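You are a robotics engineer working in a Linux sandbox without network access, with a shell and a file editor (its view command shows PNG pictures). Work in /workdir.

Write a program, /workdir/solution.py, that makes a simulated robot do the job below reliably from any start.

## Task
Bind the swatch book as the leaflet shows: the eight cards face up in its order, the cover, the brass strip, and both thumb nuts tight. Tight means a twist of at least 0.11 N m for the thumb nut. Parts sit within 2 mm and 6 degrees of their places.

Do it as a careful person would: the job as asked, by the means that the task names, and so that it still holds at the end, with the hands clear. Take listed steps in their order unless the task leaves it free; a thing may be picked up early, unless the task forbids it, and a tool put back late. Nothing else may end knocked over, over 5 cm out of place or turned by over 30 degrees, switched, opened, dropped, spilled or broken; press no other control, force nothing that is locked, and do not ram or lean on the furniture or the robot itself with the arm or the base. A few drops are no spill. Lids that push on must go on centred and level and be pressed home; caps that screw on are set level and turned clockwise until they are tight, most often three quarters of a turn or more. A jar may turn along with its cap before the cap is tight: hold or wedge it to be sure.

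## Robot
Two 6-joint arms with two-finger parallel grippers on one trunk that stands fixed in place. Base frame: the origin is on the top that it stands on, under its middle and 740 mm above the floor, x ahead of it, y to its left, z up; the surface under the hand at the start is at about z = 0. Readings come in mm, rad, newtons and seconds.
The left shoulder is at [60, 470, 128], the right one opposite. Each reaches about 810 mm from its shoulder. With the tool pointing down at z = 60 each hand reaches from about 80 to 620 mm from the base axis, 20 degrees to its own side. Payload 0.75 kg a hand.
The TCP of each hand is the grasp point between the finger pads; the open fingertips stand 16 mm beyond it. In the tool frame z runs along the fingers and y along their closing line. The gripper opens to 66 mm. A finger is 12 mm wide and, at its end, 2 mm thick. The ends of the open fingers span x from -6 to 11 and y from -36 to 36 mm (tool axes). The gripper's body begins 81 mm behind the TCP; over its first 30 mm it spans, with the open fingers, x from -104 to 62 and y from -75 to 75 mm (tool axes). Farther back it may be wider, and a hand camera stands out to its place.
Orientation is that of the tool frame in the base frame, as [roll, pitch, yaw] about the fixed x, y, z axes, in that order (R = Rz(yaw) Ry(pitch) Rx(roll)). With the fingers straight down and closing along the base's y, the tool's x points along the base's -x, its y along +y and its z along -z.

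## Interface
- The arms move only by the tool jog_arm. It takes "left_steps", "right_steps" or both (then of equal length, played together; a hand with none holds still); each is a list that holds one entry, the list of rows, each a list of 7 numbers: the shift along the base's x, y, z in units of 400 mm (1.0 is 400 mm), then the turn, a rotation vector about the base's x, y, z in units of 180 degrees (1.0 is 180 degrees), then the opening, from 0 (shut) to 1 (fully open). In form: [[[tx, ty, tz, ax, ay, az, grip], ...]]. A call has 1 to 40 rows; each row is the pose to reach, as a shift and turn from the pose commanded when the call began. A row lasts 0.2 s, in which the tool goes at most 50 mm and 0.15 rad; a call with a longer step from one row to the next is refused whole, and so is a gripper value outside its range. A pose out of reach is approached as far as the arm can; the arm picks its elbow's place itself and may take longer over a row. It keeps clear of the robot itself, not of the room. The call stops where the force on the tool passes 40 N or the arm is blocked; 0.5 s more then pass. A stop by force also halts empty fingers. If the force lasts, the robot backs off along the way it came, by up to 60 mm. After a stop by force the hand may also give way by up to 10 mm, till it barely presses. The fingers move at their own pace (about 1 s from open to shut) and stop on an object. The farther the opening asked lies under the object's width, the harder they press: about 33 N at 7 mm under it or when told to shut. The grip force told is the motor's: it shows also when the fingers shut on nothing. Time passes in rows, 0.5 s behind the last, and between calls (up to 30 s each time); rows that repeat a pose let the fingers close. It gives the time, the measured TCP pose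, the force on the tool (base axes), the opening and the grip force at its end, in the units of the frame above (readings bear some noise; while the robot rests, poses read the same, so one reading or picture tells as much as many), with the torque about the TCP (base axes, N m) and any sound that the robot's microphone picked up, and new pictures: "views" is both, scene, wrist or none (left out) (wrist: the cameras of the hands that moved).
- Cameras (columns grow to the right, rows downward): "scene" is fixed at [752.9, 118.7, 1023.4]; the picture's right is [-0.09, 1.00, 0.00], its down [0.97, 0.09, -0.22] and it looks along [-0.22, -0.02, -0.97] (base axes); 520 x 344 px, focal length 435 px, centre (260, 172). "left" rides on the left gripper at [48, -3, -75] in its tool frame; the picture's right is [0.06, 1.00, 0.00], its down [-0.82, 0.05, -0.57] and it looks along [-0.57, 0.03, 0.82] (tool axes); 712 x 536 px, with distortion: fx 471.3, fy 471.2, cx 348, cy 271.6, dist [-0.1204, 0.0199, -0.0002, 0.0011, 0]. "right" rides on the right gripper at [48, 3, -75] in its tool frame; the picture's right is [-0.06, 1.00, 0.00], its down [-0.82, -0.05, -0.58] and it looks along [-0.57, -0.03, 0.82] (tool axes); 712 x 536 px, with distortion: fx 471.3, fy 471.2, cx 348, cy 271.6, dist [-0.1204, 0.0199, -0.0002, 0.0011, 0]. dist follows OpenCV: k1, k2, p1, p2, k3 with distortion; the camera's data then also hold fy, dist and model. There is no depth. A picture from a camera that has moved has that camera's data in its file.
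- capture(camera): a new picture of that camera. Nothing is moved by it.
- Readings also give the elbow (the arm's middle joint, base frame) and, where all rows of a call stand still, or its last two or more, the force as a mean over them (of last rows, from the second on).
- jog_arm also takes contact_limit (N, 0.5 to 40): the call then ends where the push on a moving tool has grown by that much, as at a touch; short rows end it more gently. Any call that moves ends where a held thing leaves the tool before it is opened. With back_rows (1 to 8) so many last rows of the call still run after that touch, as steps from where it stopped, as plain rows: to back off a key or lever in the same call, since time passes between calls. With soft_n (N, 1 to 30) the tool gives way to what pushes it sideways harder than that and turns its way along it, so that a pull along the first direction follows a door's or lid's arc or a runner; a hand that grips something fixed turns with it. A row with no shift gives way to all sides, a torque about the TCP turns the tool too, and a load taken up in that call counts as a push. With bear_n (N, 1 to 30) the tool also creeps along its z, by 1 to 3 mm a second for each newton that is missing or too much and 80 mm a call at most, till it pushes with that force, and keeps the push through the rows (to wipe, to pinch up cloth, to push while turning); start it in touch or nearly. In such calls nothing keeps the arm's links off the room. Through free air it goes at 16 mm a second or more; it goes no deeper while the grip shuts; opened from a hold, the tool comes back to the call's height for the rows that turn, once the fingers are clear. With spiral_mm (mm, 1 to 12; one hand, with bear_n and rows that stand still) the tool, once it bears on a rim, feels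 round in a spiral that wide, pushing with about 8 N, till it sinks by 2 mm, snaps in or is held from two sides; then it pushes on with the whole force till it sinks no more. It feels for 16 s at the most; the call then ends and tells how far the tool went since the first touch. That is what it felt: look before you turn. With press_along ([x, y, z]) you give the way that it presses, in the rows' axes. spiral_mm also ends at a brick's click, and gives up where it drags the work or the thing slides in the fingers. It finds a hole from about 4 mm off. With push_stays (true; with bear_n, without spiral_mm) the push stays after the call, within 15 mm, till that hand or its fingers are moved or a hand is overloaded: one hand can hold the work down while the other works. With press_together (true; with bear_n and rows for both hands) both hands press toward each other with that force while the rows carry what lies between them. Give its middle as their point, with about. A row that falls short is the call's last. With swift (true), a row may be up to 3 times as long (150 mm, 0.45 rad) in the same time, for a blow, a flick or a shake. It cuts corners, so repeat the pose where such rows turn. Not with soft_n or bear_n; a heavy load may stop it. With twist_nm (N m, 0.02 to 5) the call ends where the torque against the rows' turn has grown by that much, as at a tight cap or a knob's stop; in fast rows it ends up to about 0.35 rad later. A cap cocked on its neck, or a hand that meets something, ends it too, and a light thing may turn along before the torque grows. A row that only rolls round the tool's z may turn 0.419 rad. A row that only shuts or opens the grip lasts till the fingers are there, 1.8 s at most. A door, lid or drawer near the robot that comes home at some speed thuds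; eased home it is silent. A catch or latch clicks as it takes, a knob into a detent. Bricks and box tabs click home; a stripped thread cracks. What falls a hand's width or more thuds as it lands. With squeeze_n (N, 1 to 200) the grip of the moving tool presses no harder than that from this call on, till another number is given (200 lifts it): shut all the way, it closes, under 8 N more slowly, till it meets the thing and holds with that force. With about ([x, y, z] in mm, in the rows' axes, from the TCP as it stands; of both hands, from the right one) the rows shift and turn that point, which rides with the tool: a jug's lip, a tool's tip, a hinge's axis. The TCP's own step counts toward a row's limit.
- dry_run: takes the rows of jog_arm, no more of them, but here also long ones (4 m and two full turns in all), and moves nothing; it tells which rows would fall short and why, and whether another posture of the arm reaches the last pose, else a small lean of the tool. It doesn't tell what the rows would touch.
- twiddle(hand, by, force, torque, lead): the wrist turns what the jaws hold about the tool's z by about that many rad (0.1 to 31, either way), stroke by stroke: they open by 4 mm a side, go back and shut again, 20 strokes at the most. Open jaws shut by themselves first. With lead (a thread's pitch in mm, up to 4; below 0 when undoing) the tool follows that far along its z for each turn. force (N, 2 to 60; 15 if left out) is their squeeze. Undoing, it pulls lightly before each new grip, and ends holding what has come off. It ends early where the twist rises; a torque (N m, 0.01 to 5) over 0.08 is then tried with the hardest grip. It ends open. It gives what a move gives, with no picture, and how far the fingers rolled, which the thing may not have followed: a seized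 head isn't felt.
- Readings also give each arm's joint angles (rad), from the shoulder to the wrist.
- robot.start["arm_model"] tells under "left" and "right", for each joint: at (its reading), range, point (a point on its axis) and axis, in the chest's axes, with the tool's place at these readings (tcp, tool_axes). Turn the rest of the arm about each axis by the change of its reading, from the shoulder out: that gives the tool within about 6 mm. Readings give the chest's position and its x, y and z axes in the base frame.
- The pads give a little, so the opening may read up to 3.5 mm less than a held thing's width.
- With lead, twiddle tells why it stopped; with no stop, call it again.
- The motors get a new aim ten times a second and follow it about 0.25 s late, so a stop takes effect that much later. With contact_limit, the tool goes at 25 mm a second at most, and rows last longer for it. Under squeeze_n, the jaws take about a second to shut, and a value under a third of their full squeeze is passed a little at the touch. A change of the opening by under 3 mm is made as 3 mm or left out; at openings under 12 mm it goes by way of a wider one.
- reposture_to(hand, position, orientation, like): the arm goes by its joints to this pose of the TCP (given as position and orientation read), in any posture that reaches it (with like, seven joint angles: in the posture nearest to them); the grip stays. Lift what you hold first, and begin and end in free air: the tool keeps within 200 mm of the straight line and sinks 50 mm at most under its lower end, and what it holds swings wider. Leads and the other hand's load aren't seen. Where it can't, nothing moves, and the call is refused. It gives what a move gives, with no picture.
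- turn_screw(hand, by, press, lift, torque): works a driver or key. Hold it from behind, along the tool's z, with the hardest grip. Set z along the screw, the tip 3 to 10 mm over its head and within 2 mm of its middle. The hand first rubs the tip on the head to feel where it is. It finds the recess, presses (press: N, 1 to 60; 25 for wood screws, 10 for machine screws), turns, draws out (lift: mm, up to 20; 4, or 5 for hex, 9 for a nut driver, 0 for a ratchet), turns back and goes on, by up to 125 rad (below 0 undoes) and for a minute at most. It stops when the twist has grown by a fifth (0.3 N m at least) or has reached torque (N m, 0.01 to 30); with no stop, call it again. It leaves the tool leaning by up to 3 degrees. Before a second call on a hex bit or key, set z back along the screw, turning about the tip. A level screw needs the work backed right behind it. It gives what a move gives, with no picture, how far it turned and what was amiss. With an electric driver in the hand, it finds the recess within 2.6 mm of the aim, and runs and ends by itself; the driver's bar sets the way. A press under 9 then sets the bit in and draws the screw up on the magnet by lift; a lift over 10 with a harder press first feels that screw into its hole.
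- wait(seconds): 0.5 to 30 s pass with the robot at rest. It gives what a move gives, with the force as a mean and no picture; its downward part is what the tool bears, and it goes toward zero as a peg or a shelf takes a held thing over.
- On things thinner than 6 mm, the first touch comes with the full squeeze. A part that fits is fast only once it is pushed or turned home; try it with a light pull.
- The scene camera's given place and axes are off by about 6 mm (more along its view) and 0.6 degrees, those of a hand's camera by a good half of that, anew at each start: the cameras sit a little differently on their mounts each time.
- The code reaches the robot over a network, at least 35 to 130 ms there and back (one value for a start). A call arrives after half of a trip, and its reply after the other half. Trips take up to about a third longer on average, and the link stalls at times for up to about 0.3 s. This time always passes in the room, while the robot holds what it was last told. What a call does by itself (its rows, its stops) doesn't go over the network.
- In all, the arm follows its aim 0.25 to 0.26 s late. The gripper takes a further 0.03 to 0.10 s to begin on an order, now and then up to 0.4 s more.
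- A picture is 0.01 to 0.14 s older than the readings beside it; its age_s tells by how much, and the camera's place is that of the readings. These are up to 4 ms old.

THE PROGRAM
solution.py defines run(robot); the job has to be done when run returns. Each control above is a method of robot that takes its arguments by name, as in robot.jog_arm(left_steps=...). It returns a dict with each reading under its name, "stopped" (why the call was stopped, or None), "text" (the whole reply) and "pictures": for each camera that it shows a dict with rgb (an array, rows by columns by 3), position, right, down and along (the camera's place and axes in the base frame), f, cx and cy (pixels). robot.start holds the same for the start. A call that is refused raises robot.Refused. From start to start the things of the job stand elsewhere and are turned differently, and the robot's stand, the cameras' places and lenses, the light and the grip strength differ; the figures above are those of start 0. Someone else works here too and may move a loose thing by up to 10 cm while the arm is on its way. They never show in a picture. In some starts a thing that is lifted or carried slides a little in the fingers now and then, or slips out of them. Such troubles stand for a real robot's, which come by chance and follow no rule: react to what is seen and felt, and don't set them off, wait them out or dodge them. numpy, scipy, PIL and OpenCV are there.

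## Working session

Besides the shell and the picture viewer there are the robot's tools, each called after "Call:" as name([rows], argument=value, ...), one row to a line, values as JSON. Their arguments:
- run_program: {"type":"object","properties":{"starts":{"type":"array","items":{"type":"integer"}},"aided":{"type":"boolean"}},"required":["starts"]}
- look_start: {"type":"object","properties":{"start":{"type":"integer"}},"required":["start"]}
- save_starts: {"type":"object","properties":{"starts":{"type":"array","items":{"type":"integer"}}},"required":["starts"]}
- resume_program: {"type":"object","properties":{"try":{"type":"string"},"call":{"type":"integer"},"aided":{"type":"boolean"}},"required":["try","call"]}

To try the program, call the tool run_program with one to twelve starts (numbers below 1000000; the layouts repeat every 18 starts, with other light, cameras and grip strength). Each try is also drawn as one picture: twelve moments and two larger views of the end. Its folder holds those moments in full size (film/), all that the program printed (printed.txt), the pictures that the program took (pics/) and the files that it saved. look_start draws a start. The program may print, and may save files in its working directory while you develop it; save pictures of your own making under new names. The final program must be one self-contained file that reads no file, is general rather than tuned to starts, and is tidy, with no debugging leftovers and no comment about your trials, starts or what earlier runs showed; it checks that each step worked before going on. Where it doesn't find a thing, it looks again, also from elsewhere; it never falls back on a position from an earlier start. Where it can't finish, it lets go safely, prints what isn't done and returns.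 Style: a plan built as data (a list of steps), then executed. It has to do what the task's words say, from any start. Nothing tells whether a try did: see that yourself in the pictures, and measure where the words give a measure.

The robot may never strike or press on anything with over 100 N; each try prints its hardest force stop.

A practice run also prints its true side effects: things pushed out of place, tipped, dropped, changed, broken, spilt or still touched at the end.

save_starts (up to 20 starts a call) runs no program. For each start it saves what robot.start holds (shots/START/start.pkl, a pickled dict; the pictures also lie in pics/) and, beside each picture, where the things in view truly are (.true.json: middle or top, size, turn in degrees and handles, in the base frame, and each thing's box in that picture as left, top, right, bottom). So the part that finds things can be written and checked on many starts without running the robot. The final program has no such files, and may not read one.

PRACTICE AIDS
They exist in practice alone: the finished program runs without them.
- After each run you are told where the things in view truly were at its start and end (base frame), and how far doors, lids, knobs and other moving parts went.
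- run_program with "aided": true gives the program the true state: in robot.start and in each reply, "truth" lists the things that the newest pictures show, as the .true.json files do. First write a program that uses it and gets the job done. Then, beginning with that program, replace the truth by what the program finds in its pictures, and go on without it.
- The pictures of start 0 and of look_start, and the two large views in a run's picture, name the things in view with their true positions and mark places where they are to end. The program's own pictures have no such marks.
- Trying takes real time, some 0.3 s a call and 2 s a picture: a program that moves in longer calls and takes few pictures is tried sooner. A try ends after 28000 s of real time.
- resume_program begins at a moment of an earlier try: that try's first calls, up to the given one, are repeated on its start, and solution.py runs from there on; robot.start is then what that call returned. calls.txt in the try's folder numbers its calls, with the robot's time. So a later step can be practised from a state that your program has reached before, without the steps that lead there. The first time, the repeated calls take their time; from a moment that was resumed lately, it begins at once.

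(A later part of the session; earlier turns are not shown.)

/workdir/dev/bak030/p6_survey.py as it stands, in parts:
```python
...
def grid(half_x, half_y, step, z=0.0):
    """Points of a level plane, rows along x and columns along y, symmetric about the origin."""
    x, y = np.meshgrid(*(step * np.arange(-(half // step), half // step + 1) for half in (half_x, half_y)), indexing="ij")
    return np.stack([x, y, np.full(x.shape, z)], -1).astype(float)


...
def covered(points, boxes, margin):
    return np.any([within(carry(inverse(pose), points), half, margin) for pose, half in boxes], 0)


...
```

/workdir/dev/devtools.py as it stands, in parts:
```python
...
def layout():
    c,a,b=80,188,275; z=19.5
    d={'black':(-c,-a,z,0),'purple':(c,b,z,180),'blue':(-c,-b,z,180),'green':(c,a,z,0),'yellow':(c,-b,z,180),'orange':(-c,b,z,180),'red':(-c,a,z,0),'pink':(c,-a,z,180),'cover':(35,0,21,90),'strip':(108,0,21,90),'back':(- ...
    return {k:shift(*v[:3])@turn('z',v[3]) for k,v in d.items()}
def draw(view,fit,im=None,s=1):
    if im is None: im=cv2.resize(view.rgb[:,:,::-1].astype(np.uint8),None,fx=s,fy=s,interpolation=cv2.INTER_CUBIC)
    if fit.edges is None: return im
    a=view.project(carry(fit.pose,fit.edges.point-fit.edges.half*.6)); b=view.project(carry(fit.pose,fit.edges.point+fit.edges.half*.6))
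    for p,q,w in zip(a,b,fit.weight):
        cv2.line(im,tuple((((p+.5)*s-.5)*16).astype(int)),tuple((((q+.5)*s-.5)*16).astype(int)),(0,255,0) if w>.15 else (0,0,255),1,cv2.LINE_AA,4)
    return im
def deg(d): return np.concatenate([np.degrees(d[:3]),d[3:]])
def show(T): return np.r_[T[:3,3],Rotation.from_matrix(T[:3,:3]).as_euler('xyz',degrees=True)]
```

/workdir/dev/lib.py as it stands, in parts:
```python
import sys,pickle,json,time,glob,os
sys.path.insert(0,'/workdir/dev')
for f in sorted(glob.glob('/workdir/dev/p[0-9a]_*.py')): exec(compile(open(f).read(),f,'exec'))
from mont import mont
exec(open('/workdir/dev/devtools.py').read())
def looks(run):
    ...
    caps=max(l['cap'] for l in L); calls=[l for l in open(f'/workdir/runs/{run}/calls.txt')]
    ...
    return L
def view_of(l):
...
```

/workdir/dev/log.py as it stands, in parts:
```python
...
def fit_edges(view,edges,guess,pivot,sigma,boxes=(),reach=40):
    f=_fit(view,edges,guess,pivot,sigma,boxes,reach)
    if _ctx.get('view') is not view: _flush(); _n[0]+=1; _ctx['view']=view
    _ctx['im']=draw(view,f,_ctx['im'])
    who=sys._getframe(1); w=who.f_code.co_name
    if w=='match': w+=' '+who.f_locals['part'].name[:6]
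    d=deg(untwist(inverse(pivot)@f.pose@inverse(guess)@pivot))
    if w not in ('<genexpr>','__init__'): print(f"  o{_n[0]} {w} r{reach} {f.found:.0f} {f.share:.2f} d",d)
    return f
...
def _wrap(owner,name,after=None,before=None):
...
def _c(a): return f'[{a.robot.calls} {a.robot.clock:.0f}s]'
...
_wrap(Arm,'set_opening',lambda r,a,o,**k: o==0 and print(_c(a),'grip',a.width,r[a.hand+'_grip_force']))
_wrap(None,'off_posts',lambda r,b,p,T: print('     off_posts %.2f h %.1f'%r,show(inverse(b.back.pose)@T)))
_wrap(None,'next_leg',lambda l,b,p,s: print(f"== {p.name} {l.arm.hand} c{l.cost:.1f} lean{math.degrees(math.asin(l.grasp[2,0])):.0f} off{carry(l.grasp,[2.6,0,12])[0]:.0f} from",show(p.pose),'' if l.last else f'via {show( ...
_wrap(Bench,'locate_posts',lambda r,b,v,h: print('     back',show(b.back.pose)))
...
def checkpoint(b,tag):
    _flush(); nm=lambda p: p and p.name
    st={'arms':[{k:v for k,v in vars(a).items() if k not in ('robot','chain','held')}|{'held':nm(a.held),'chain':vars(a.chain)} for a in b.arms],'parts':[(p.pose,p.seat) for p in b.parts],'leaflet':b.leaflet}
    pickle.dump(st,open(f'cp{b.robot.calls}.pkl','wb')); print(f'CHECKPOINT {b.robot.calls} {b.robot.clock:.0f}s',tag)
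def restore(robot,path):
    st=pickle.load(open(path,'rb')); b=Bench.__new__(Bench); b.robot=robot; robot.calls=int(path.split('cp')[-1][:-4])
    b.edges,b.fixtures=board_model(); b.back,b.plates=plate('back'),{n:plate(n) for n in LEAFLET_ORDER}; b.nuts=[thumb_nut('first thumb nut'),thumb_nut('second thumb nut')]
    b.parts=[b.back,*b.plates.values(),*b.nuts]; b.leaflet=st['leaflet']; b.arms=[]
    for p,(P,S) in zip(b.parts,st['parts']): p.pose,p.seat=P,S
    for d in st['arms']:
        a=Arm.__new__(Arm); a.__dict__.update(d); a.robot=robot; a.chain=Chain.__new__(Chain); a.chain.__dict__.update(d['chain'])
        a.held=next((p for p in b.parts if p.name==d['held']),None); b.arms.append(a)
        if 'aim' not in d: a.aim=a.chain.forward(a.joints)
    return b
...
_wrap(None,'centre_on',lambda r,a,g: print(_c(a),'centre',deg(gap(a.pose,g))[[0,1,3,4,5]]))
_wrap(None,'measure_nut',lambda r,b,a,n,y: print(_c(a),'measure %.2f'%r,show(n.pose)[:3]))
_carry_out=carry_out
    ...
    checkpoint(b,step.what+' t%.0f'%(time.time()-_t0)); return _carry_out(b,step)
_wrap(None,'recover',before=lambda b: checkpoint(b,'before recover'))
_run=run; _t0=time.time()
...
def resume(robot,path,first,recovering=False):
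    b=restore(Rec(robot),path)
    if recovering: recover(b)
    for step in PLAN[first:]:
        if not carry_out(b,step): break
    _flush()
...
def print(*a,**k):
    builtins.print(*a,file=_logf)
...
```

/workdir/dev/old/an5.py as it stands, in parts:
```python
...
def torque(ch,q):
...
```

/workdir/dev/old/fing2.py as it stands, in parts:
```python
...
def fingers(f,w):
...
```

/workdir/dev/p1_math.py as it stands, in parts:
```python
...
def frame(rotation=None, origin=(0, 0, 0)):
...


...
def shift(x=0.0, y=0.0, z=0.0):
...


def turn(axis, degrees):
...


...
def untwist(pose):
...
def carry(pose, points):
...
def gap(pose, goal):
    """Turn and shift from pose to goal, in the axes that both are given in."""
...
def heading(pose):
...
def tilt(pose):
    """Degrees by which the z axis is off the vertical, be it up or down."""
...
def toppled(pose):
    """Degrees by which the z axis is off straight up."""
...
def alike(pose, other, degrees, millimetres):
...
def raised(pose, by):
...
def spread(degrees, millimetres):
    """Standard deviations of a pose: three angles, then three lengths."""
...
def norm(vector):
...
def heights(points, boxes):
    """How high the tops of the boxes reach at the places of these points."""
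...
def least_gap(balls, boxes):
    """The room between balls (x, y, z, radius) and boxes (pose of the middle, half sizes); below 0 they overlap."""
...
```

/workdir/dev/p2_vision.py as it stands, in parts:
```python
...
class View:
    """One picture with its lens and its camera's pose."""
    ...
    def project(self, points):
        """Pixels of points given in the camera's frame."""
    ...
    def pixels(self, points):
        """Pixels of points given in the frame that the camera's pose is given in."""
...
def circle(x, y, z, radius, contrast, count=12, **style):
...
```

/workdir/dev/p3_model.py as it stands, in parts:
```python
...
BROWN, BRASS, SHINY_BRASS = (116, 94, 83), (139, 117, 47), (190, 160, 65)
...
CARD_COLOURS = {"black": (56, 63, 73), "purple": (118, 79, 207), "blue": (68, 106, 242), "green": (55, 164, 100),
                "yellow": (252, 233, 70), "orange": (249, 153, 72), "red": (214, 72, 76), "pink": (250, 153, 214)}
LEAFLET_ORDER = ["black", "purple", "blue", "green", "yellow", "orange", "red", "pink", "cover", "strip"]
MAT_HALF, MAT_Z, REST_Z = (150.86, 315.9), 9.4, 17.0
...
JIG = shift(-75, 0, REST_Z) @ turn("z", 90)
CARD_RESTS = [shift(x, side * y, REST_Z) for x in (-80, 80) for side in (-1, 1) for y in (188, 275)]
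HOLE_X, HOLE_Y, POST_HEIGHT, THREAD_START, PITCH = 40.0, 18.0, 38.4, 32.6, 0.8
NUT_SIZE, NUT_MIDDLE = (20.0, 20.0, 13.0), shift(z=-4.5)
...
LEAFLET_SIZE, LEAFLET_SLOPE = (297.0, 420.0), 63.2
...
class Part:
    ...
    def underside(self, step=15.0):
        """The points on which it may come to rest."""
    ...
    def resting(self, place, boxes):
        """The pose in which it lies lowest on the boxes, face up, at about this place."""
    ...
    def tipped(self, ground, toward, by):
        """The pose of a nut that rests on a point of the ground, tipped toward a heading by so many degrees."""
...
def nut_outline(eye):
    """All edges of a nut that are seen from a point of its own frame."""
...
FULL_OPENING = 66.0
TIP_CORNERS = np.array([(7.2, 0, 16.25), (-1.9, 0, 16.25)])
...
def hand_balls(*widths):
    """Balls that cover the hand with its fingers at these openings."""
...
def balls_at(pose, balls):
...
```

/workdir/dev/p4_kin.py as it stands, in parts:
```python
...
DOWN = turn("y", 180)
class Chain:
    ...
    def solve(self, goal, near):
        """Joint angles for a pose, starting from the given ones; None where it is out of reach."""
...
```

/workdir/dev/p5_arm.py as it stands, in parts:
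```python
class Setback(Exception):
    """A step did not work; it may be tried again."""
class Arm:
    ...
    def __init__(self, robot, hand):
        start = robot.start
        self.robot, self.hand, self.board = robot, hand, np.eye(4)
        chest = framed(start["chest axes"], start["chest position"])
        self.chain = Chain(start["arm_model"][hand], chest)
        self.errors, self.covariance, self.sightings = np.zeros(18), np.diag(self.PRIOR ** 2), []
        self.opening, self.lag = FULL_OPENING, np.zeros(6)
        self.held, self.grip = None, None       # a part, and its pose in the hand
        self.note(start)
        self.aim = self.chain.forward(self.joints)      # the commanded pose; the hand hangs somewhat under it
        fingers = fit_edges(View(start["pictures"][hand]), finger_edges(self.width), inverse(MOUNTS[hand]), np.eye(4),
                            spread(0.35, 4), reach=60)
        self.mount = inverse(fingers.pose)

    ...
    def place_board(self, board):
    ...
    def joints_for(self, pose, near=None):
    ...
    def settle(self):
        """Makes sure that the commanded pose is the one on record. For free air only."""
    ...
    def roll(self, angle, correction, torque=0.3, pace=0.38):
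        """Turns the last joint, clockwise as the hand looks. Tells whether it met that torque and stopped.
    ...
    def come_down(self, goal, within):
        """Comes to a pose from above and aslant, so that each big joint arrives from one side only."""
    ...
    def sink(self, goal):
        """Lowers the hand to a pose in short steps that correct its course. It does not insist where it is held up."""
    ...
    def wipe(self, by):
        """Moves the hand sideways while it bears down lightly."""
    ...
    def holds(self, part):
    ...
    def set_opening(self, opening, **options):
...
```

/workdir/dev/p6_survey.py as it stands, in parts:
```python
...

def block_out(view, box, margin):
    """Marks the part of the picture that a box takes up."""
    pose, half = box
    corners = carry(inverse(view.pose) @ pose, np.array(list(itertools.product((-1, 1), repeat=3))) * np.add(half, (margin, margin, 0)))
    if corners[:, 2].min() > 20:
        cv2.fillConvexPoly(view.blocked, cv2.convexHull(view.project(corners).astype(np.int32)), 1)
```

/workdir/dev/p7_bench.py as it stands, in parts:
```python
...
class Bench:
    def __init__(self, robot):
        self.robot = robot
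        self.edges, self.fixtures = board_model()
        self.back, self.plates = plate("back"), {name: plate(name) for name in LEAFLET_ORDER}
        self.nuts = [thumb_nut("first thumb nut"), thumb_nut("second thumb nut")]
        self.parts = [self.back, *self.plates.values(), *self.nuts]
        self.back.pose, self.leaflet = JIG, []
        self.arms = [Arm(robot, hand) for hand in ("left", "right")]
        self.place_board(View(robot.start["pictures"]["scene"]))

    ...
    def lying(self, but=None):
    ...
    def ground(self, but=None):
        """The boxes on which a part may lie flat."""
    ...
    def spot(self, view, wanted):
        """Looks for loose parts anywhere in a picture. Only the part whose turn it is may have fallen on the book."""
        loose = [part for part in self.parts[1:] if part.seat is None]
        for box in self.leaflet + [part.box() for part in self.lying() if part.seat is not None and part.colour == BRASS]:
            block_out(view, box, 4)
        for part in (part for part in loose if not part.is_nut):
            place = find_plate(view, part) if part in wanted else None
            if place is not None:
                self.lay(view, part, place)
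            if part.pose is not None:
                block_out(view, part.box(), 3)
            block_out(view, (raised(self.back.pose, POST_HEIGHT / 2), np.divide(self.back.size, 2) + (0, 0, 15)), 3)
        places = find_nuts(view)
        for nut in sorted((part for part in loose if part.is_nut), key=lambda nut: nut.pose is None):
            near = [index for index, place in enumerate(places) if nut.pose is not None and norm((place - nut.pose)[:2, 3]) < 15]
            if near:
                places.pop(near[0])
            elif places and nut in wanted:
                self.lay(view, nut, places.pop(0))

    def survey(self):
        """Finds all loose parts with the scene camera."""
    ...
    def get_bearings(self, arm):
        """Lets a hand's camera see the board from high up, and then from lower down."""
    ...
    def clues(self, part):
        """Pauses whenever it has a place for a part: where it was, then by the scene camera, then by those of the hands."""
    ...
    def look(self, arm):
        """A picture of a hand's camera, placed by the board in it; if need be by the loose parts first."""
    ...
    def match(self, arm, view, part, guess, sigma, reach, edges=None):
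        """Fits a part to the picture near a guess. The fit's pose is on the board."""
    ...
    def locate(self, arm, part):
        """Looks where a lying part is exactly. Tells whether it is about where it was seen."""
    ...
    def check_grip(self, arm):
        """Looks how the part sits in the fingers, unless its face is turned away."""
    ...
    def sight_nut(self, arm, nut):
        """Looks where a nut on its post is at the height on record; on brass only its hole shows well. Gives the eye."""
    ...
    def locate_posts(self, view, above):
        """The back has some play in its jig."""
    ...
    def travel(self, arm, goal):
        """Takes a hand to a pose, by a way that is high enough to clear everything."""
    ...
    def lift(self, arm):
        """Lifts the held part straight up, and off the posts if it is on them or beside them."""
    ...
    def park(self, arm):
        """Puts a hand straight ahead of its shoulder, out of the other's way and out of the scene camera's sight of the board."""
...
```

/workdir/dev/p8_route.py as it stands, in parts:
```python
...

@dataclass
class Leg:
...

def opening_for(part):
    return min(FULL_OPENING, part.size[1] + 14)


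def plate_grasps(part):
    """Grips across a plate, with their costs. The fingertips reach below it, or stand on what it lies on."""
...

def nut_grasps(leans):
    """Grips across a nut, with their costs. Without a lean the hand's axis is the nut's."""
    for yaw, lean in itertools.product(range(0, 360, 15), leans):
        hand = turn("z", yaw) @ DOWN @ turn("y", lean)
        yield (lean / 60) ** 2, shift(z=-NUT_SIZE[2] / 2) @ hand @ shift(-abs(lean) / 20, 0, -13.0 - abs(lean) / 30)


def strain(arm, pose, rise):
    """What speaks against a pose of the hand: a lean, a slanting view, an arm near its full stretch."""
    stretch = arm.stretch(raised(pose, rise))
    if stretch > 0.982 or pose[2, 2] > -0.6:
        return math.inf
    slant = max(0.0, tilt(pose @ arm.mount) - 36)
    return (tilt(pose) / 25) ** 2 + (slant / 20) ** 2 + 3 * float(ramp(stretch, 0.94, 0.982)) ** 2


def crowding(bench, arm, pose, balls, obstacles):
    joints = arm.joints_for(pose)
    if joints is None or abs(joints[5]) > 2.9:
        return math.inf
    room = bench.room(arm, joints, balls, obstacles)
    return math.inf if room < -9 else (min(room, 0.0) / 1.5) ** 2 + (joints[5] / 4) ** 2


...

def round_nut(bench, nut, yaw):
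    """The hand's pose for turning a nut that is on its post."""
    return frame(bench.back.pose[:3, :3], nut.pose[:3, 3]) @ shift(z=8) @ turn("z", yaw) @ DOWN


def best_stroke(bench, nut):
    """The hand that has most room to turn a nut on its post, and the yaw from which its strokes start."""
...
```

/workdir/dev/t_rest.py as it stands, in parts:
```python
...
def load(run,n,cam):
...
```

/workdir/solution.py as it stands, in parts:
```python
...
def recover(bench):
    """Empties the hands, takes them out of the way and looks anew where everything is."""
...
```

```bash
cd /workdir/dev; python3 - <<'E'
def sub(f,a,b,n=1):
    s=open(f).read(); assert s.count(a)>=1,(f,a); open(f,'w').write(s.replace(a,b) if n==0 else s.replace(a,b,n))
sub('p7_bench.py','self.back.pose, self.leaflet = JIG, []','self.back.pose, self.back.seat, self.leaflet = JIG, np.eye(4), []')
sub('p7_bench.py','''        loose = [part for part in self.parts[1:] if part.seat is None]
        for box in self.leaflet + [part.box() for part in self.lying() if part.seat is not None and part.colour == BRASS]:
            block_out(view, box, 4)
''','''        loose, book = [part for part in self.parts if part.seat is None], [part for part in self.parts if part.seat is not None]
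        block_out(view, self.leaflet + [part.box() for part in book if part.colour == BRASS])
''')
sub('p7_bench.py','''            if part.pose is not None:
                block_out(view, part.box(), 3)
            block_out(view, (raised(self.back.pose, POST_HEIGHT / 2), np.divide(self.back.size, 2) + (0, 0, 15)), 3)
''','''            block_out(view, [other.box() for other in book + [part] if other.pose is not None] + self.posts)
''')
s=open('p6_survey.py').read(); a=s.index('def block_out(')
open('p6_survey.py','w').write(s[:a]+'''def block_out(view, boxes):
    """Marks the parts of the picture that boxes take up, with a small margin."""
    signs = np.array(list(itertools.product((-1, 1), repeat=3)))
    for pose, half in boxes:
        corners = carry(inverse(view.pose) @ pose, signs * np.add(half, (3.5, 3.5, 0)))
        if corners[:, 2].min() > 20:
            cv2.fillConvexPoly(view.blocked, cv2.convexHull(view.project(corners).astype(np.int32)), 1)
''')

s=open('p8_route.py').read()
a=s.index('@dataclass'); b=s.index('def opening_for')
s=s[:a]+'''TO_SEAT, RELAY, DRAG = range(3)


@dataclass
class Leg:
    """One move of a part."""
    cost: float
    arm: Arm
    grasp: np.ndarray       # the hand's pose in the part's frame
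    to: np.ndarray          # the part's pose at the end
    kind: int = TO_SEAT


RELAY_COST = 4.0
NUT_RELEASES = [(0, 0.0), (18, 1.5), (43, 6.0), (90, 18.0)]     # tilts at which a nut may be set down, with their costs
STROKE, CLEAR_OF_NUT = 3.0, 36.0


'''+s[b:]
a=s.index('def nut_grasps'); b=s.index('def strain')
s=s[:a]+'''def nut_grasps(leans):
    """Grips across a nut's head, with their costs. Without a lean the hand's axis is the nut's."""
    for yaw, lean, (depth, cost) in itertools.product(range(0, 360, 15), leans, ((5.2, 0.0), (2.5, 3.0))):
        hand = turn("z", yaw) @ DOWN @ turn("y", lean)
        yield cost + min((lean / 60) ** 2, 2), NUT_MIDDLE @ hand @ shift(-min(abs(lean) / 20, 2.6), 0, depth - TIP_CORNERS[0, 2])


def touches():
    """Ways to set the shut fingertips on a plate's face, with their costs."""
    for yaw, lean, offset in itertools.product(range(0, 360, 30), range(-30, 31, 15), (0, -20, 20)):
        hand = turn("z", yaw) @ DOWN @ turn("y", lean)
        yield (offset / 20) ** 2, shift(*(offset, 0, 0) - min(carry(hand, TIP_CORNERS), key=lambda tip: tip[2])) @ hand


'''+s[b:]
a=s.index('def crowding'); b=s.index('def round_nut')
s=s[:a]+'''def crowding(bench, arm, pose, balls, obstacles, overlap):
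    """What speaks against a pose of the hand for lack of room. The balls may overlap things by that much."""
    joints = arm.joints_for(pose)
    if joints is None or abs(joints[5]) > 2.9:
        return math.inf
    room = bench.room(arm, joints, balls, obstacles)
    return math.inf if room < -overlap else (min(room, 0.0) / 1.5) ** 2 + (joints[5] / 4) ** 2


def best_leg(bench, part, start, ends, grasps, end_rise, limit=40.0, widths=None):
    """The cheapest way to take a part from a pose to any of the ends with one grip, or None."""
    obstacles, balls = bench.obstacles(part), hand_balls(*widths or (part.size[1], opening_for(part)))
    options = []
    for arm, (cost, grasp) in itertools.product(bench.arms, grasps):
        cost += strain(arm, start @ grasp, 45)
        if cost < limit:
            options += [Leg(cost + extra + strain(arm, end @ grasp, end_rise), arm, grasp, end) for extra, end in ends]
    best, at_start = None, {}
    for leg in sorted(options, key=lambda leg: leg.cost):
        if leg.cost >= limit:
            break
        key = leg.arm.hand, id(leg.grasp)
        if key not in at_start:
            at_start[key] = crowding(bench, leg.arm, start @ leg.grasp, balls, obstacles, 2.8)
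        leg.cost += at_start[key]
        if leg.cost < limit:
            leg.cost += crowding(bench, leg.arm, raised(leg.to @ leg.grasp, 4), balls, obstacles, 9.0)
        if leg.cost < limit:
            best, limit = leg, leg.cost
    return best


def grasps_of(part):
    if not part.is_nut:
        return list(plate_grasps(part))
    reach = 50 + 10 * round(toppled(part.pose) / 10)
    return list(nut_grasps(range(-reach, reach + 1, 10)))


def free_places(bench, part):
    """Where a part can be put down for a while, each place with its poses and their costs, the best pose first."""
    others = [other.box() for other in bench.lying(part)]
    if not part.is_nut:
        return [[(0.0, rest @ shift(z=part.size[2]) @ turn("z", yaw))] for rest in CARD_RESTS for yaw in (0, 180)
                if not covered(carry(rest, grid(66, 33, 11)), others, 4).any()]
    points, spots = grid(100, 140, 10, MAT_Z).reshape(-1, 3), []
    for point in sorted(points[~covered(points, bench.fixtures + others, 28)], key=lambda point: norm(point[:2] - JIG[:2, 3])):
        if len(spots) < 3 and all(norm(point - spot) > 70 for spot in spots):
            spots.append(point)
    spin = turn("z", math.degrees(math.atan2(part.pose[2, 1], -part.pose[2, 0])) * (6 < toppled(part.pose) < 170))
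    return [[(cost, part.tipped(spot, toward, by) @ spin) for by, cost in NUT_RELEASES if by < toppled(part.pose) + 10
             for toward in range(0, 360, 30)] for spot in spots]


def best_drag(bench, part):
    """The way to pull a plate with the fingertips to where there is most room for a grip, or None."""
    boxes, points, balls = bench.ground(part) + bench.posts, part.underside(4.0), hand_balls(part.size[1], opening_for(part))
    hands = [shift(offset, 0, TIP_CORNERS[0, 2] - part.size[2]) @ DOWN for offset in (0, -20, 20, -40, 40)]
    options = []
    for angle in range(0, 360, 30):
        pose = part.pose
        for step in range(1, 10):
            moved = shift(*carry(turn("z", angle), (5, 0, 0))) @ pose
            under = carry(moved, points)
            if np.max(heights(under, boxes) - under[:, 2]) > 3:
                break
            pose = part.resting(moved, boxes)
            if step % 3 == 0:
                room = max(least_gap(balls_at(pose @ hand, balls[balls[:, 2] > -60]), boxes) for hand in hands)
                options.append((tilt(pose) / 4 + max(0.0, 3 - room) + step / 8 + abs(pose[0, 3]) / 50, pose))
    leg = best_leg(bench, part, part.pose, options, list(touches()), 30, widths=(0,)) if options else None
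    return leg and Leg(leg.cost, leg.arm, leg.grasp, leg.to, DRAG)


def best_carry(bench, part, seat):
    """The next carry that brings a part to its seat on the back, or None."""
    turns = range(0, 360, 15) if part.is_nut else (0, 180) if part.name == "strip" else (0,)
    seats = [(0.0, bench.back.pose @ seat @ turn("z", yaw)) for yaw in turns]
    grasps = grasps_of(part)
    final = list(nut_grasps([0])) if part.is_nut else grasps
    rise = POST_HEIGHT + part.size[2] + 24 - seat[2, 3]
    best = None if part.is_nut and toppled(part.pose) > 6 else best_leg(bench, part, part.pose, seats, final, rise)
    for ends in free_places(bench, part):
        limit = (best.cost if best else 70.0) - RELAY_COST
        onward = best_leg(bench, part, ends[0][1], seats, final, rise, limit)
        first = onward and best_leg(bench, part, part.pose, ends, grasps, 35, limit - onward.cost)
        if first:
            best = Leg(first.cost + onward.cost + RELAY_COST, first.arm, first.grasp, first.to, RELAY)
    return best


def next_leg(bench, part, seat):
    """A carry; or for a plate that lies steeply, hemmed in, or has twice eluded the fingers, a pull toward the open."""
    awkward = not part.is_nut and (part.misses % 3 == 2 or tilt(part.pose) > 16 and part.pose[2, 3] < 35)
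    leg = best_drag(bench, part) if awkward else None
    leg = leg or best_carry(bench, part, seat) or (not part.is_nut and best_drag(bench, part))
    if not leg:
        raise Setback(f"no hand can get at the {part.name}")
    return leg


def watcher(bench, part, pose):
    """A hand whose camera looks at this pose of a part from near by."""
    for arm in bench.arms:
        if norm((arm.pose - pose)[:3, 3]) < 100:
            return arm
    leg = best_leg(bench, part, raised(pose, 60), [(0.0, raised(pose, 60))], grasps_of(bench.back), 0)
    if leg is None:
        raise Setback(f"no hand can get a look at the {part.name}")
    bench.travel(leg.arm, leg.to @ leg.grasp)
    return leg.arm


'''+s[b:]
open('p8_route.py','w').write(s)
E
cat > p9_skills.py <<'E'


# ---------------------------------------------------------------------------
# Handling
# ---------------------------------------------------------------------------

def relocate(bench, arm, part):
    before = part.pose
    if not bench.locate(arm, part) or not alike(before, part.pose, 30, 15):
        raise Setback(f"the {part.name} is not where it was seen")


def approach(bench, part, seat):
    """Takes an open hand over a part. Gives the move to make with it from there."""
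    for _ in bench.clues(part):
        for attempt in range(4):
            leg, expected = next_leg(bench, part, seat), part.pose
            bench.travel(leg.arm, raised(part.pose @ leg.grasp, 45))
            leg.arm.set_opening(opening_for(part))
            if not bench.locate(leg.arm, part):
                break
            if alike(expected, part.pose, 4 + 4 * attempt, 6):
                return leg
    raise Setback(f"the {part.name} is not to be found")


def pick(bench, arm, part, grasp):
    for _ in range(3):
        arm.come_down(raised(part.pose @ grasp, 16), 1.0)
        relocate(bench, arm, part)
        miss = gap(arm.pose, part.pose @ grasp)
        if norm(miss[3:5]) < 2.5 and norm(miss[:3]) < math.radians(2.5):
            break
    arm.sink(part.pose @ grasp)
    arm.set_opening(0, squeeze_n=12 if part.name in CARD_COLOURS else 20)
    part.misses += 1
    if not arm.holds(part):
        raise Setback(f"the fingers did not close on the {part.name}")
    arm.held, arm.grip = part, inverse(arm.pose) @ part.pose
    bench.lift(arm)
    bench.check_grip(arm)
    part.misses = 0


def drag(arm, part, touch, to):
    arm.set_opening(0, squeeze_n=12)
    arm.come_down(raised(part.pose @ touch, 8), 1.5)
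    arm.sink(part.pose @ touch)
    arm.wipe((to - part.pose)[:3, 3] * (1, 1, 0))
    part.pose, part.misses = to, 0
    arm.rise(40)
    arm.settle()


def let_go(arm):
    part = arm.held
    arm.set_opening(opening_for(part))
    part.pose, arm.held = arm.pose @ arm.grip, None


def set_down(bench, arm, place):
    part = arm.held
    arm.come_down(raised(place @ inverse(arm.grip), 10), 1.0)
    arm.sink(raised(place @ inverse(arm.grip), 1.0))
    let_go(arm)
    if toppled(part.pose) < 30:
        part.pose = part.resting(part.box()[0], bench.ground(part))
    arm.rise(40)


def fetch(bench, part, seat):
    """Gets a part into a hand that can take it to its seat. Gives that carry."""
    for _ in range(7):
        leg = approach(bench, part, seat)
        if leg.kind == DRAG:
            drag(leg.arm, part, leg.grasp, leg.to)
        else:
            pick(bench, leg.arm, part, leg.grasp)
            if leg.kind == TO_SEAT:
                return leg
            bench.travel(leg.arm, raised(leg.to @ inverse(leg.arm.grip), 35))
            bench.check_grip(leg.arm)
            set_down(bench, leg.arm, leg.to)
        leg.arm.set_opening(opening_for(part))
        bench.locate(leg.arm, part)
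    raise Setback(f"the {part.name} does not come within reach")


def put_aside(bench, arm):
    part = arm.held
    bench.lift(arm)
    part.pose, grasp = arm.pose @ arm.grip, inverse(arm.grip)
    obstacles, balls = bench.obstacles(part), hand_balls(part.size[1], opening_for(part))
    _, place = min(((cost + strain(arm, end @ grasp, 35) + crowding(bench, arm, raised(end @ grasp, 4), balls, obstacles, 9.0), end)
                    for ends in free_places(bench, part) for cost, end in ends), key=lambda option: option[0])
    bench.travel(arm, raised(place @ grasp, 35))
    set_down(bench, arm, place)


# ---------------------------------------------------------------------------
# Binding
# ---------------------------------------------------------------------------

SEATING = 0.08                  # N m: more than a nut takes while it runs free
TWISTS = (0.14, 0.125, 0.112)   # N m: the proofs of tightness; the job asks for 0.11
FEED = PITCH / math.tau         # mm for each radian


def off_posts(bench, part, pose):
    """For a part at this pose: how far its holes are beside the posts at worst, and their greatest height over the back."""
    holes = [(0, 0)] if part.is_nut else [(x, 0 if part.name == "strip" else HOLE_Y) for x in (-HOLE_X, HOLE_X)]
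    holes = carry(inverse(bench.back.pose) @ pose, [(x, y, -part.size[2]) for x, y in holes])
    return float(np.hypot(np.abs(holes[:, 0]) - HOLE_X, holes[:, 1] - HOLE_Y).max()), float(holes[:, 2].max())


def thread(bench, arm, seat):
    """Lowers the held part over the posts' tips. Gives the hand's pose for any height of the part over the back."""
    part = arm.held
    seat = shift(z=part.size[2] - seat[2, 3]) @ seat

    def over(height):
        return bench.back.pose @ raised(seat, height) @ inverse(arm.grip)

    bench.travel(arm, over(POST_HEIGHT + 24))
    bench.check_grip(arm)
    for attempt in range(8):
        arm.come_down(over(POST_HEIGHT + 3.5), 0.35)
        bench.check_grip(arm)
        if off_posts(bench, part, arm.pose @ arm.grip)[0] < (0.55 if part.is_nut else 0.8) + 0.1 * attempt:
            arm.sink(over(POST_HEIGHT + 1))
            arm.sink(over(POST_HEIGHT - (4 if part.is_nut else 7)))
            bench.check_grip(arm)
            beside, height = off_posts(bench, part, arm.pose @ arm.grip)
            if beside < 1.8 and height < POST_HEIGHT - 1.8:
                return over
        arm.rise(14)
    raise Setback(f"the {part.name} does not go onto the posts")


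def plate_seat(bench, part):
    return shift(0, HOLE_Y * (part.name == "strip"), bench.stack_height + part.size[2])


def stack(bench, name):
    """Puts a plate on the posts, on top of those that are there."""
    part = bench.plates[name]
    leg = fetch(bench, part, plate_seat(bench, part))
    over = thread(bench, leg.arm, inverse(bench.back.pose) @ leg.to)
    tips = carry(inverse(leg.arm.grip), TIP_CORNERS)[:, 2].min() + part.size[2]
    leg.arm.sink(over(bench.stack_height + 1.5 + max(0.0, -tips)))
    let_go(leg.arm)
    leg.arm.rise(60)


def is_stacked(bench, name):
    part, below = bench.plates[name], bench.stack_height
    seat = plate_seat(bench, part)
    if part.pose is not None and norm((part.pose - bench.back.pose @ seat)[:2, 3]) > 25:
        return False
    arm = watcher(bench, part, bench.back.pose @ seat)
    view = bench.look(arm)
    fit = bench.match(arm, view, part, bench.back.pose @ seat, spread((4, 1, 0.7), (0.8, 0.8, 3)), 24)
    if not fit.good:
        return False
    bench.locate_posts(view, seat[2, 3])
    part.pose = fit.pose
    beside, height = off_posts(bench, part, part.pose)
    if beside < 2.2 and -2.5 < height - below < 9:
        part.pose, part.seat = bench.back.pose @ seat, seat
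    return part.seat is not None


def nut_seat(index):
    return shift((-HOLE_X, HOLE_X)[index], HOLE_Y, THREAD_START + NUT_SIZE[2])


def start_nut(bench, index):
    """Sets a nut on its post."""
    leg = fetch(bench, bench.nuts[index], nut_seat(index))
    thread(bench, leg.arm, inverse(bench.back.pose) @ leg.to)
    let_go(leg.arm)
    leg.arm.rise(22)


def measure_nut(bench, arm, nut, yaw):
    """Sights a nut on its post from two sides. Gives how far it is beside the post, and how far above the strip."""
    crossing, pull = np.zeros((3, 3)), np.zeros(3)
    for angle in (math.degrees(STROKE), 0):
        bench.travel(arm, raised(round_nut(bench, nut, yaw - angle), 30))
        eye = bench.sight_nut(arm, nut)
        ray = nut.pose[:3, 3] - eye
        across = np.eye(3) - np.outer(ray, ray) / (ray @ ray)
        crossing, pull = crossing + across, pull + across @ eye
    nut.pose = frame(nut.pose[:3, :3], np.linalg.solve(crossing, pull))
    beside, height = off_posts(bench, nut, nut.pose)
    return beside, height - bench.stack_height


def is_on_post(bench, index):
    nut = bench.nuts[index]
    elsewhere, nut.pose = nut.pose, bench.back.pose @ nut_seat(index)
    try:
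        arm, yaw = best_stroke(bench, nut)
        beside, height = measure_nut(bench, arm, nut, yaw)
    except Setback:
        nut.pose = elsewhere
        return False
    if beside < 2.2 and -1.5 < height < 8:
        nut.seat = nut_seat(index)
    return nut.seat is not None


def roll_freely(arm, angle, correction):
    if arm.roll(angle, correction):
        raise Setback(f"the {arm.hand} fingers caught on something")


def centre_on(arm, goal):
    """Brings the open fingers exactly to a pose, by rolling to and fro."""
    for attempt in range(6):
        miss = gap(arm.pose, goal) * (1, 1, 0, 1, 1, 1)
        if max(math.degrees(norm(miss[:2])), norm(miss[3:5]), abs(miss[5])) < 1.3 + 0.2 * attempt:
            return
        roll_freely(arm, 1.2, 0.85 * miss)
        roll_freely(arm, -1.2, np.zeros(6))
    raise Setback(f"the {arm.hand} hand does not come to rest over the nut")


def stroke(bench, arm, nut, yaw, angle, torque, pace):
    """Grips a nut, turns it clockwise and goes back with open fingers. Tells whether the nut stood up to that torque."""
    press = 1.2 * min(angle, 1.0)
    bench.sight_nut(arm, nut)
    centre_on(arm, round_nut(bench, nut, yaw))
    arm.set_opening(0, squeeze_n=200)
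    if not arm.holds(nut):
        raise Setback(f"the fingers did not close on the {nut.name}")
    start = arm.pose
    stopped = arm.roll(angle, np.r_[0, 0, 0, 0, 0, -FEED * angle - press], torque, pace)
    arm.set_opening(CLEAR_OF_NUT)
    turned = math.radians(heading(inverse(start) @ arm.pose @ turn("z", -90)) + 90)
    roll_freely(arm, -turned, np.r_[0, 0, 0, 0, 0, press + FEED * (angle - turned)])
    nut.pose = raised(nut.pose, -np.clip(off_posts(bench, nut, nut.pose)[1] - bench.stack_height, 0, FEED * max(turned, 0)))
    return stopped


def tighten(bench, index):
    """Runs a nut down till it meets the strip, and then tries it with more than the twist asked."""
    nut, twists = bench.nuts[index], list(TWISTS)
    arm, yaw = best_stroke(bench, nut)
    _, height = measure_nut(bench, arm, nut, yaw)
    arm.settle()
    arm.set_opening(CLEAR_OF_NUT)
    centre_on(arm, raised(round_nut(bench, nut, yaw), 11))
    for _ in range(math.ceil(max(height, 0) / (FEED * STROKE)) + 8):
        near = off_posts(bench, nut, nut.pose)[1] - bench.stack_height < 1.5
        if stroke(bench, arm, nut, yaw, STROKE, SEATING if near else TWISTS[0], 0.1 if near else 0.3):
            nut.tight = stroke(bench, arm, nut, yaw, 0.5, twists.pop(0), 0.05)
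            if nut.tight or not twists:
                break
    arm.rise(22)


def is_tight(bench, index):
    nut = bench.nuts[index]
    if nut.tight:
        arm, yaw = best_stroke(bench, nut)
        nut.tight = measure_nut(bench, arm, nut, yaw)[1] < 1.8
    return nut.tight
E
cat > pa_plan.py <<'E'


# ---------------------------------------------------------------------------
# The job
# ---------------------------------------------------------------------------

def get_ready(bench):
    bench.survey()
    for arm in bench.arms:
        bench.get_bearings(arm)


def is_ready(bench):
    return all(len(arm.sightings) >= 3 for arm in bench.arms)


def stand_clear(bench):
    """Empties the hands and takes them out of the way."""
    for arm in bench.arms:
        if arm.held:
            arm.set_opening(0)
            if arm.holds(arm.held):
                put_aside(bench, arm)
            else:
                arm.held.pose, arm.held = None, None
        if arm.pose[2, 3] < 120:
            arm.set_opening(min(FULL_OPENING, max(arm.opening, arm.width + 12)))
            arm.rise(60)
    for arm in bench.arms:
        bench.park(arm)


def is_clear(bench):
    return all(arm.held is None and arm.pose[2, 3] > 120 for arm in bench.arms)


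@dataclass
class Step:
    what: str
    action: object
    check: object
    arguments: tuple = ()
    tries: int = 8
    vital: bool = True      # the steps after it build on it


PLAN = [Step("find the kit", get_ready, is_ready),
        *(Step(f"put the {name} on the posts", stack, is_stacked, (name,)) for name in LEAFLET_ORDER),
        *(Step(f"set thumb nut {index + 1} on its post", start_nut, is_on_post, (index,)) for index in (0, 1)),
        *(Step(f"tighten thumb nut {index + 1}", tighten, is_tight, (index,), tries=3, vital=False) for index in (0, 1))]
FINISH = Step("take the hands clear", stand_clear, is_clear, tries=3)


def carry_out(bench, step):
    """Does a step and checks it. After trouble it clears the hands, looks anew, and goes on from what it finds."""
    for attempt in range(step.tries):
        try:
            if attempt:
                stand_clear(bench)
                bench.survey()
                if step.check(bench, *step.arguments):
                    return True
            step.action(bench, *step.arguments)
            if step.check(bench, *step.arguments):
                return True
            print(f"Trouble with '{step.what}': it does not pass its check")
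        except (Setback, bench.robot.Refused, ValueError) as trouble:
            print(f"Trouble with '{step.what}': {trouble}")
    return False


def run(robot):
    bench, undone = Bench(robot), []
    for index, step in enumerate(PLAN):
        if not carry_out(bench, step):
            undone += PLAN[index:] if step.vital else [step]
            if step.vital:
                break
    if not carry_out(bench, FINISH):
        undone.append(FINISH)
    print("Not done: " + "; ".join(step.what for step in undone) if undone else "The swatch book is bound.")
E
cat t_plan.py
```

```text
exec(open('/workdir/dev/lib.py').read())
class R: pass
def setup(i):
    r=R(); r.start=pickle.load(open(f'../shots/{i}/start.pkl','rb')); b=Bench(r)
    T=json.load(open(f'../shots/{i}/pics/000_scene.true.json'))['things']
    bt=[t for t in T if 'board' in t['name']][0]; B=shift(*bt['centre'][:2]); b.board=B
    for a in b.arms: a.board=B
    for k,P in layout().items():
        if k in b.plates: b.plates[k].pose=P
    for n,t in zip(b.nuts,[t for t in T if 'nut' in t['name']]):
        c=carry(inverse(B),t['centre']); R_=np.eye(4)
        if t['tilt']>5: R_=turn('y',t['tilt']) if c[0]>150 else turn('x',t['tilt'])
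        n.pose=shift(*c)@R_@shift(z=6.5)
    return b
def desc(l,p):
    P=p.pose@l.grasp; Q=l.to@l.grasp; g=l.grasp
    return f"{l.arm.hand[0]} c{l.cost:.1f} lean{math.degrees(math.asin(g[2,0])):.0f} tilt{tilt(P):.0f} off{carry(g,[2.6,0,12])[0]:.0f} s{l.arm.stretch(P):.2f}/{l.arm.stretch(Q):.2f}"+('' if l.last else f' via{l.to[:2,3].round()}')
if __name__=='__main__':
  for i in sys.argv[1:]:
    b=setup(i); t0=time.time(); out=[]
    for k,p in list(b.plates.items())+[('nut',n) for n in b.nuts]:
        if k=='nut': seat=shift((-40,40)[b.nuts.index(p)],18,28+13)
        else: seat=shift(0,18 if k=='strip' else 0,b.stack_height+p.size[2])
        o=k+': '
        try:
          for _ in range(3):
            l=next_leg(b,p,seat); o+=desc(l,p)+' | '
            p.pose=l.to if (l.last or k!='nut') else shift(*l.to[:2,3],22.5)
            if l.last: break
        except Setback as e: o+=str(e)
        p.seat=seat; out.append(o)
    print(i,f'{time.time()-t0:.1f}s'); print('   '+'\n   '.join(out if os.environ.get('V') else [o for o in out if o[:3] in ('nut','str') or 'no hand' in o]))
```

```bash
cd /workdir/dev; python3 - <<'E'
def sub(f,a,b,n=1):
    s=open(f).read(); assert s.count(a)>=1,(f,a); open(f,'w').write(s.replace(a,b) if n==0 else s.replace(a,b,n))
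sub('p8_route.py','''    leg = leg or best_carry(bench, part, seat) or (not part.is_nut and best_drag(bench, part))
    if not leg:
        raise Setback(f"no hand can get at the {part.name}")
    return leg
''','''    return leg or best_carry(bench, part, seat) or (None if part.is_nut else best_drag(bench, part))
''')
sub('p9_skills.py','''            leg, expected = next_leg(bench, part, seat), part.pose
''','''            leg, expected = next_leg(bench, part, seat), part.pose
            if leg is None:
                break
''')
sub('p9_skills.py','is not to be found")','is not to be found where a hand can get at it")')
sub('p9_skills.py','''    except Setback:
        nut.pose = elsewhere
        return False
    if beside < 2.2 and -1.5 < height < 8:
        nut.seat = nut_seat(index)
''','''    except Setback:
        beside = height = math.inf
    if beside < 2.2 and -1.5 < height < 8:
        nut.seat = nut_seat(index)
    elif not 4 < height < 16:
        nut.pose = elsewhere
''')
sub('log.py',"if w=='match': w+=' '+who.f_locals['part'].name[:6]","""if w=='match':
        w+=' '+who.f_locals['part'].name[:6]; up=who.f_back
        if up.f_code.co_name=='locate' and len(up.f_locals['fits'])>0: return f""")
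sub('log.py',"""    _ctx['im']=draw(view,f,_ctx['im'])
    who=sys._getframe(1); w=who.f_code.co_name
""","""    who=sys._getframe(1); w=who.f_code.co_name
""")
sub('log.py',"    d=deg(untwist(","    _ctx['im']=draw(view,f,_ctx['im'])\n    d=deg(untwist(")
sub('log.py',"""lambda l,b,p,s: print(f"== {p.name} {l.arm.hand}""","""lambda l,b,p,s: print(f"== {p.name} NO LEG",show(p.pose)) if l is None else print(f"== {p.name} {'SRD'[l.kind]} {l.arm.hand}""")
sub('log.py',"'' if l.last else","'' if l.kind==0 else")
sub('log.py',"[(p.pose,p.seat) for p in b.parts]","[(p.pose,p.seat,p.tight) for p in b.parts]")
sub('log.py',"for p,(P,S) in zip(b.parts,st['parts']): p.pose,p.seat=P,S","""for p,(P,S,*t) in zip(b.parts,st['parts']): p.pose,p.seat,p.tight=P,S,bool(t and t[0])
    b.back.seat=np.eye(4)
    if not isinstance(b.leaflet,list): b.leaflet=[(b.leaflet@shift(-LEAFLET_SIZE[0]/2,0,-2),(*np.divide(LEAFLET_SIZE,2),6))]""")
sub('log.py',"'measure %.2f'%r","'measure beside %.2f h %.2f'%r")
sub('log.py',"_wrap(None,'recover',before=lambda b: checkpoint(b,'before recover'))","""_wrap(None,'stand_clear',before=lambda b: checkpoint(b,'before recover'))
def _loc(r,b,a,p):
    t=''
    if b.robot.truth and (not r or toppled(p.pose)>3):
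        t=[(np.round(carry(inverse(a.board),x['centre'])).tolist(),x['yaw'],x['tilt']) for x in b.robot.truth if ('nut' if p.is_nut else p.name) in x['name']]
    if not r or t: print('  LOCATE',p.name,r,show(p.pose),'top %.0f'%toppled(p.pose),t)
    if r and _ctx['im'] is not None:
        v=_ctx['view']; e=nut_outline((inverse(p.pose)@v.pose)[:3,3]) if p.is_nut else p.edges
        for q in v.pixels(carry(p.pose,e.point)): cv2.circle(_ctx['im'],tuple(int(np.clip(x,-999,9999)) for x in q.round()),1,(255,0,255),-1)
_wrap(Bench,'locate',_loc)
_wrap(Arm,'wipe',lambda r,a,by: print(_c(a),'wiped',by,show(a.pose)))
_wrap(None,'stroke',lambda r,b,a,n,y,an,tq,pc: print(_c(a),'stroke',an,tq,r,'h %.2f'%(n.pose[2,3]-57.2)))
_wrap(Bench,'lookout',lambda r,b,a,*p: print(_c(a),'lookout',a.hand,p))""")
sub('log.py',"    if recovering: recover(b)\n","    if recovering: stand_clear(b); b.survey()\n")
sub('log.py',"    for step in PLAN[first:]:","    for step in PLAN[first:]+[FINISH]:")
sub('log.py',"_wrap(None,'off_posts',lambda r,b,p,T: print(","_wrap(None,'off_posts',lambda r,b,p,T: sys._getframe(2).f_code.co_name in ('stroke','tighten','measure_nut') or print(")
sub('t_plan.py',"; b.board=B","")
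sub('t_plan.py',"('' if l.last else f' via{l.to[:2,3].round()}')","('' if l.kind==0 else f' {\"SRD\"[l.kind]} via{l.to[:2,3].round()} t{toppled(l.to):.0f} ht{tilt(Q):.0f}')")
sub('t_plan.py',"""            p.pose=l.to if (l.last or k!='nut') else shift(*l.to[:2,3],22.5)
            if l.last: break
        except Setback as e: o+=str(e)""","""            p.pose=l.to if (l.kind==0 or k!='nut' or toppled(l.to)>30) else shift(*l.to[:2,3],22.5)
            if l.kind==0: break
        except AttributeError as e: o+='no hand'""")
sub('t_plan.py',"for _ in range(3):","for _ in range(5):")
sub('t_plan.py',"o[:3] in ('nut','str') or 'no hand' in o","(o[:3] in ('nut',) and 'via' in o) or 'no hand' in o or ' D ' in o")
E
cat > t_sv.py <<'E'
from lib import *
class R: pass
for i in range(18):
    r=R(); r.start=pickle.load(open(f'../shots/{i}/start.pkl','rb')); b=Bench(r); v=View(r.start['pictures']['scene']); b.place_board(v); b.spot(v,b.parts)
    T=json.load(open(f'../shots/{i}/pics/000_scene.true.json'))['things']; c=[t for t in T if 'board' in t['name']][0]['centre']
    bad=[(k,None if p.pose is None else show(p.pose).round().tolist()) for k,p in b.plates.items() if p.pose is None or not alike(p.pose,layout()[k],4,6)]
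    nuts=[np.subtract(t['centre'],(*c[:2],0)) for t in T if 'nut' in t['name']]
    print(i,bad,[None if n.pose is None else min((n.pose[:3,3]-(0,0,6.5)-t for t in nuts),key=norm).round().tolist() for n in b.nuts])
E
python3 t_sv.py; (for i in 0 1 2 3 4 5 6 7 8 9 10 11 12 13 14 15 16 17; do echo $i; done) | xargs -P 6 -n 1 python3 t_plan.py
```

```text
0 [] [[-1.0, 2.0, -0.0], [-5.0, 0.0, -0.0]]
1 [] [[-0.0, -2.0, -0.0], [0.0, -4.0, -2.0]]
2 [] [[-0.0, 0.0, -0.0], [-2.0, 0.0, -0.0]]
3 [] [[0.0, 0.0, -0.0], [0.0, 0.0, -0.0]]
4 [] [[-1.0, 1.0, -0.0], [-0.0, 0.0, -0.0]]
5 [] [[0.0, 0.0, -0.0], [-1.0, 0.0, -0.0]]
6 [] [[3.0, 0.0, -10.0], [2.0, 0.0, -0.0]]
7 [] [[-1.0, 1.0, -0.0], [1.0, 1.0, -10.0]]
8 [] [[-2.0, 0.0, -0.0], [-1.0, 0.0, -0.0]]
9 [] [[-0.0, 0.0, -0.0], [1.0, -0.0, -10.0]]
10 [] [[-1.0, 0.0, -0.0], [0.0, 0.0, -0.0]]
11 [] [[-2.0, -0.0, -0.0], [-4.0, 0.0, -0.0]]
12 [] [[-1.0, 1.0, -0.0], [4.0, 0.0, -2.0]]
13 [] [[-1.0, 2.0, -0.0], [-0.0, 0.0, -0.0]]
14 [] [[0.0, 0.0, -0.0], [-2.0, -1.0, -0.0]]
15 [] [[0.0, 0.0, -0.0], [5.0, -6.0, -10.0]]
16 [] [[0.0, -0.0, -0.0], [-1.0, -1.0, -0.0]]
17 [] [[0.0, 1.0, -0.0], [-1.0, -1.0, -0.0]]
0 25.4s
   
3 26.4s
   
4 26.8s
   nut: l c10.0 lean40 tilt40 off1 s0.93/0.90 R via[ 0. 60.] t0 ht40 | l c0.0 lean-0 tilt0 off-2 s0.85/0.78 | 
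2 26.9s
   
1 29.4s
   nut: r c35.4 lean-70 tilt51 off-0 s0.86/0.98 R via[ 1. 61.] t18 ht53 | l c0.0 lean-0 tilt0 off-2 s0.85/0.88 | 
   nut: l c11.9 lean40 tilt40 off1 s0.96/0.84 R via[ 0. 60.] t0 ht40 | l c0.0 lean-0 tilt0 off-2 s0.85/0.78 | 
5 30.9s
   nut: l c11.5 lean40 tilt40 off0 s0.96/0.93 R via[ 0. 60.] t0 ht40 | l c0.0 lean-0 tilt0 off-2 s0.90/0.84 | 
6 25.8s
   nut: l c9.2 lean30 tilt30 off1 s0.96/0.93 R via[ 0. 60.] t0 ht30 | l c0.0 lean-0 tilt0 off-2 s0.85/0.88 | 
7 26.6s
   nut: l c7.5 lean30 tilt30 off1 s0.93/0.92 R via[ 0. 60.] t0 ht30 | l c0.0 lean-0 tilt0 off-2 s0.85/0.78 | 
9 25.2s
   nut: l c6.0 lean20 tilt20 off2 s0.93/0.92 R via[ 0. 60.] t0 ht20 | l c0.0 lean-0 tilt0 off-2 s0.85/0.87 | 
11 24.2s
   
10 26.4s
   nut: l c10.2 lean40 tilt40 off1 s0.94/0.84 R via[ 0. 60.] t0 ht40 | l c0.0 lean-0 tilt0 off-2 s0.85/0.88 | 
8 31.4s
   nut: l c7.5 lean30 tilt30 off0 s0.93/0.84 R via[-80. 110.] t0 ht30 | l c0.0 lean-0 tilt0 off-2 s0.70/0.87 | 
13 22.2s
   
12 26.2s
   nut: r c57.7 lean-90 tilt50 off-2 s0.93/0.97 R via[ 3. 62.] t43 ht49 | l c6.2 lean-10 tilt33 off-2 s0.93/0.79 R via[ 0. 60.] t0 ht10 | l c0.0 lean-0 tilt0 off-2 s0.85/0.88 | 
16 24.0s
   
15 24.4s
   nut: l c6.0 lean20 tilt20 off2 s0.93/0.92 R via[ 0. 60.] t0 ht20 | l c0.0 lean-0 tilt0 off-2 s0.85/0.87 | 
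14 26.8s
   nut: l c4.8 lean10 tilt10 off-0 s0.85/0.91 R via[ 0. 60.] t0 ht10 | l c0.0 lean-0 tilt0 off-2 s0.85/0.78 | 
17 21.8s
   nut: l c5.1 lean-10 tilt10 off-2 s0.94/0.79 R via[ 0. 60.] t0 ht10 | l c0.0 lean-0 tilt0 off-2 s0.85/0.78 | 
```

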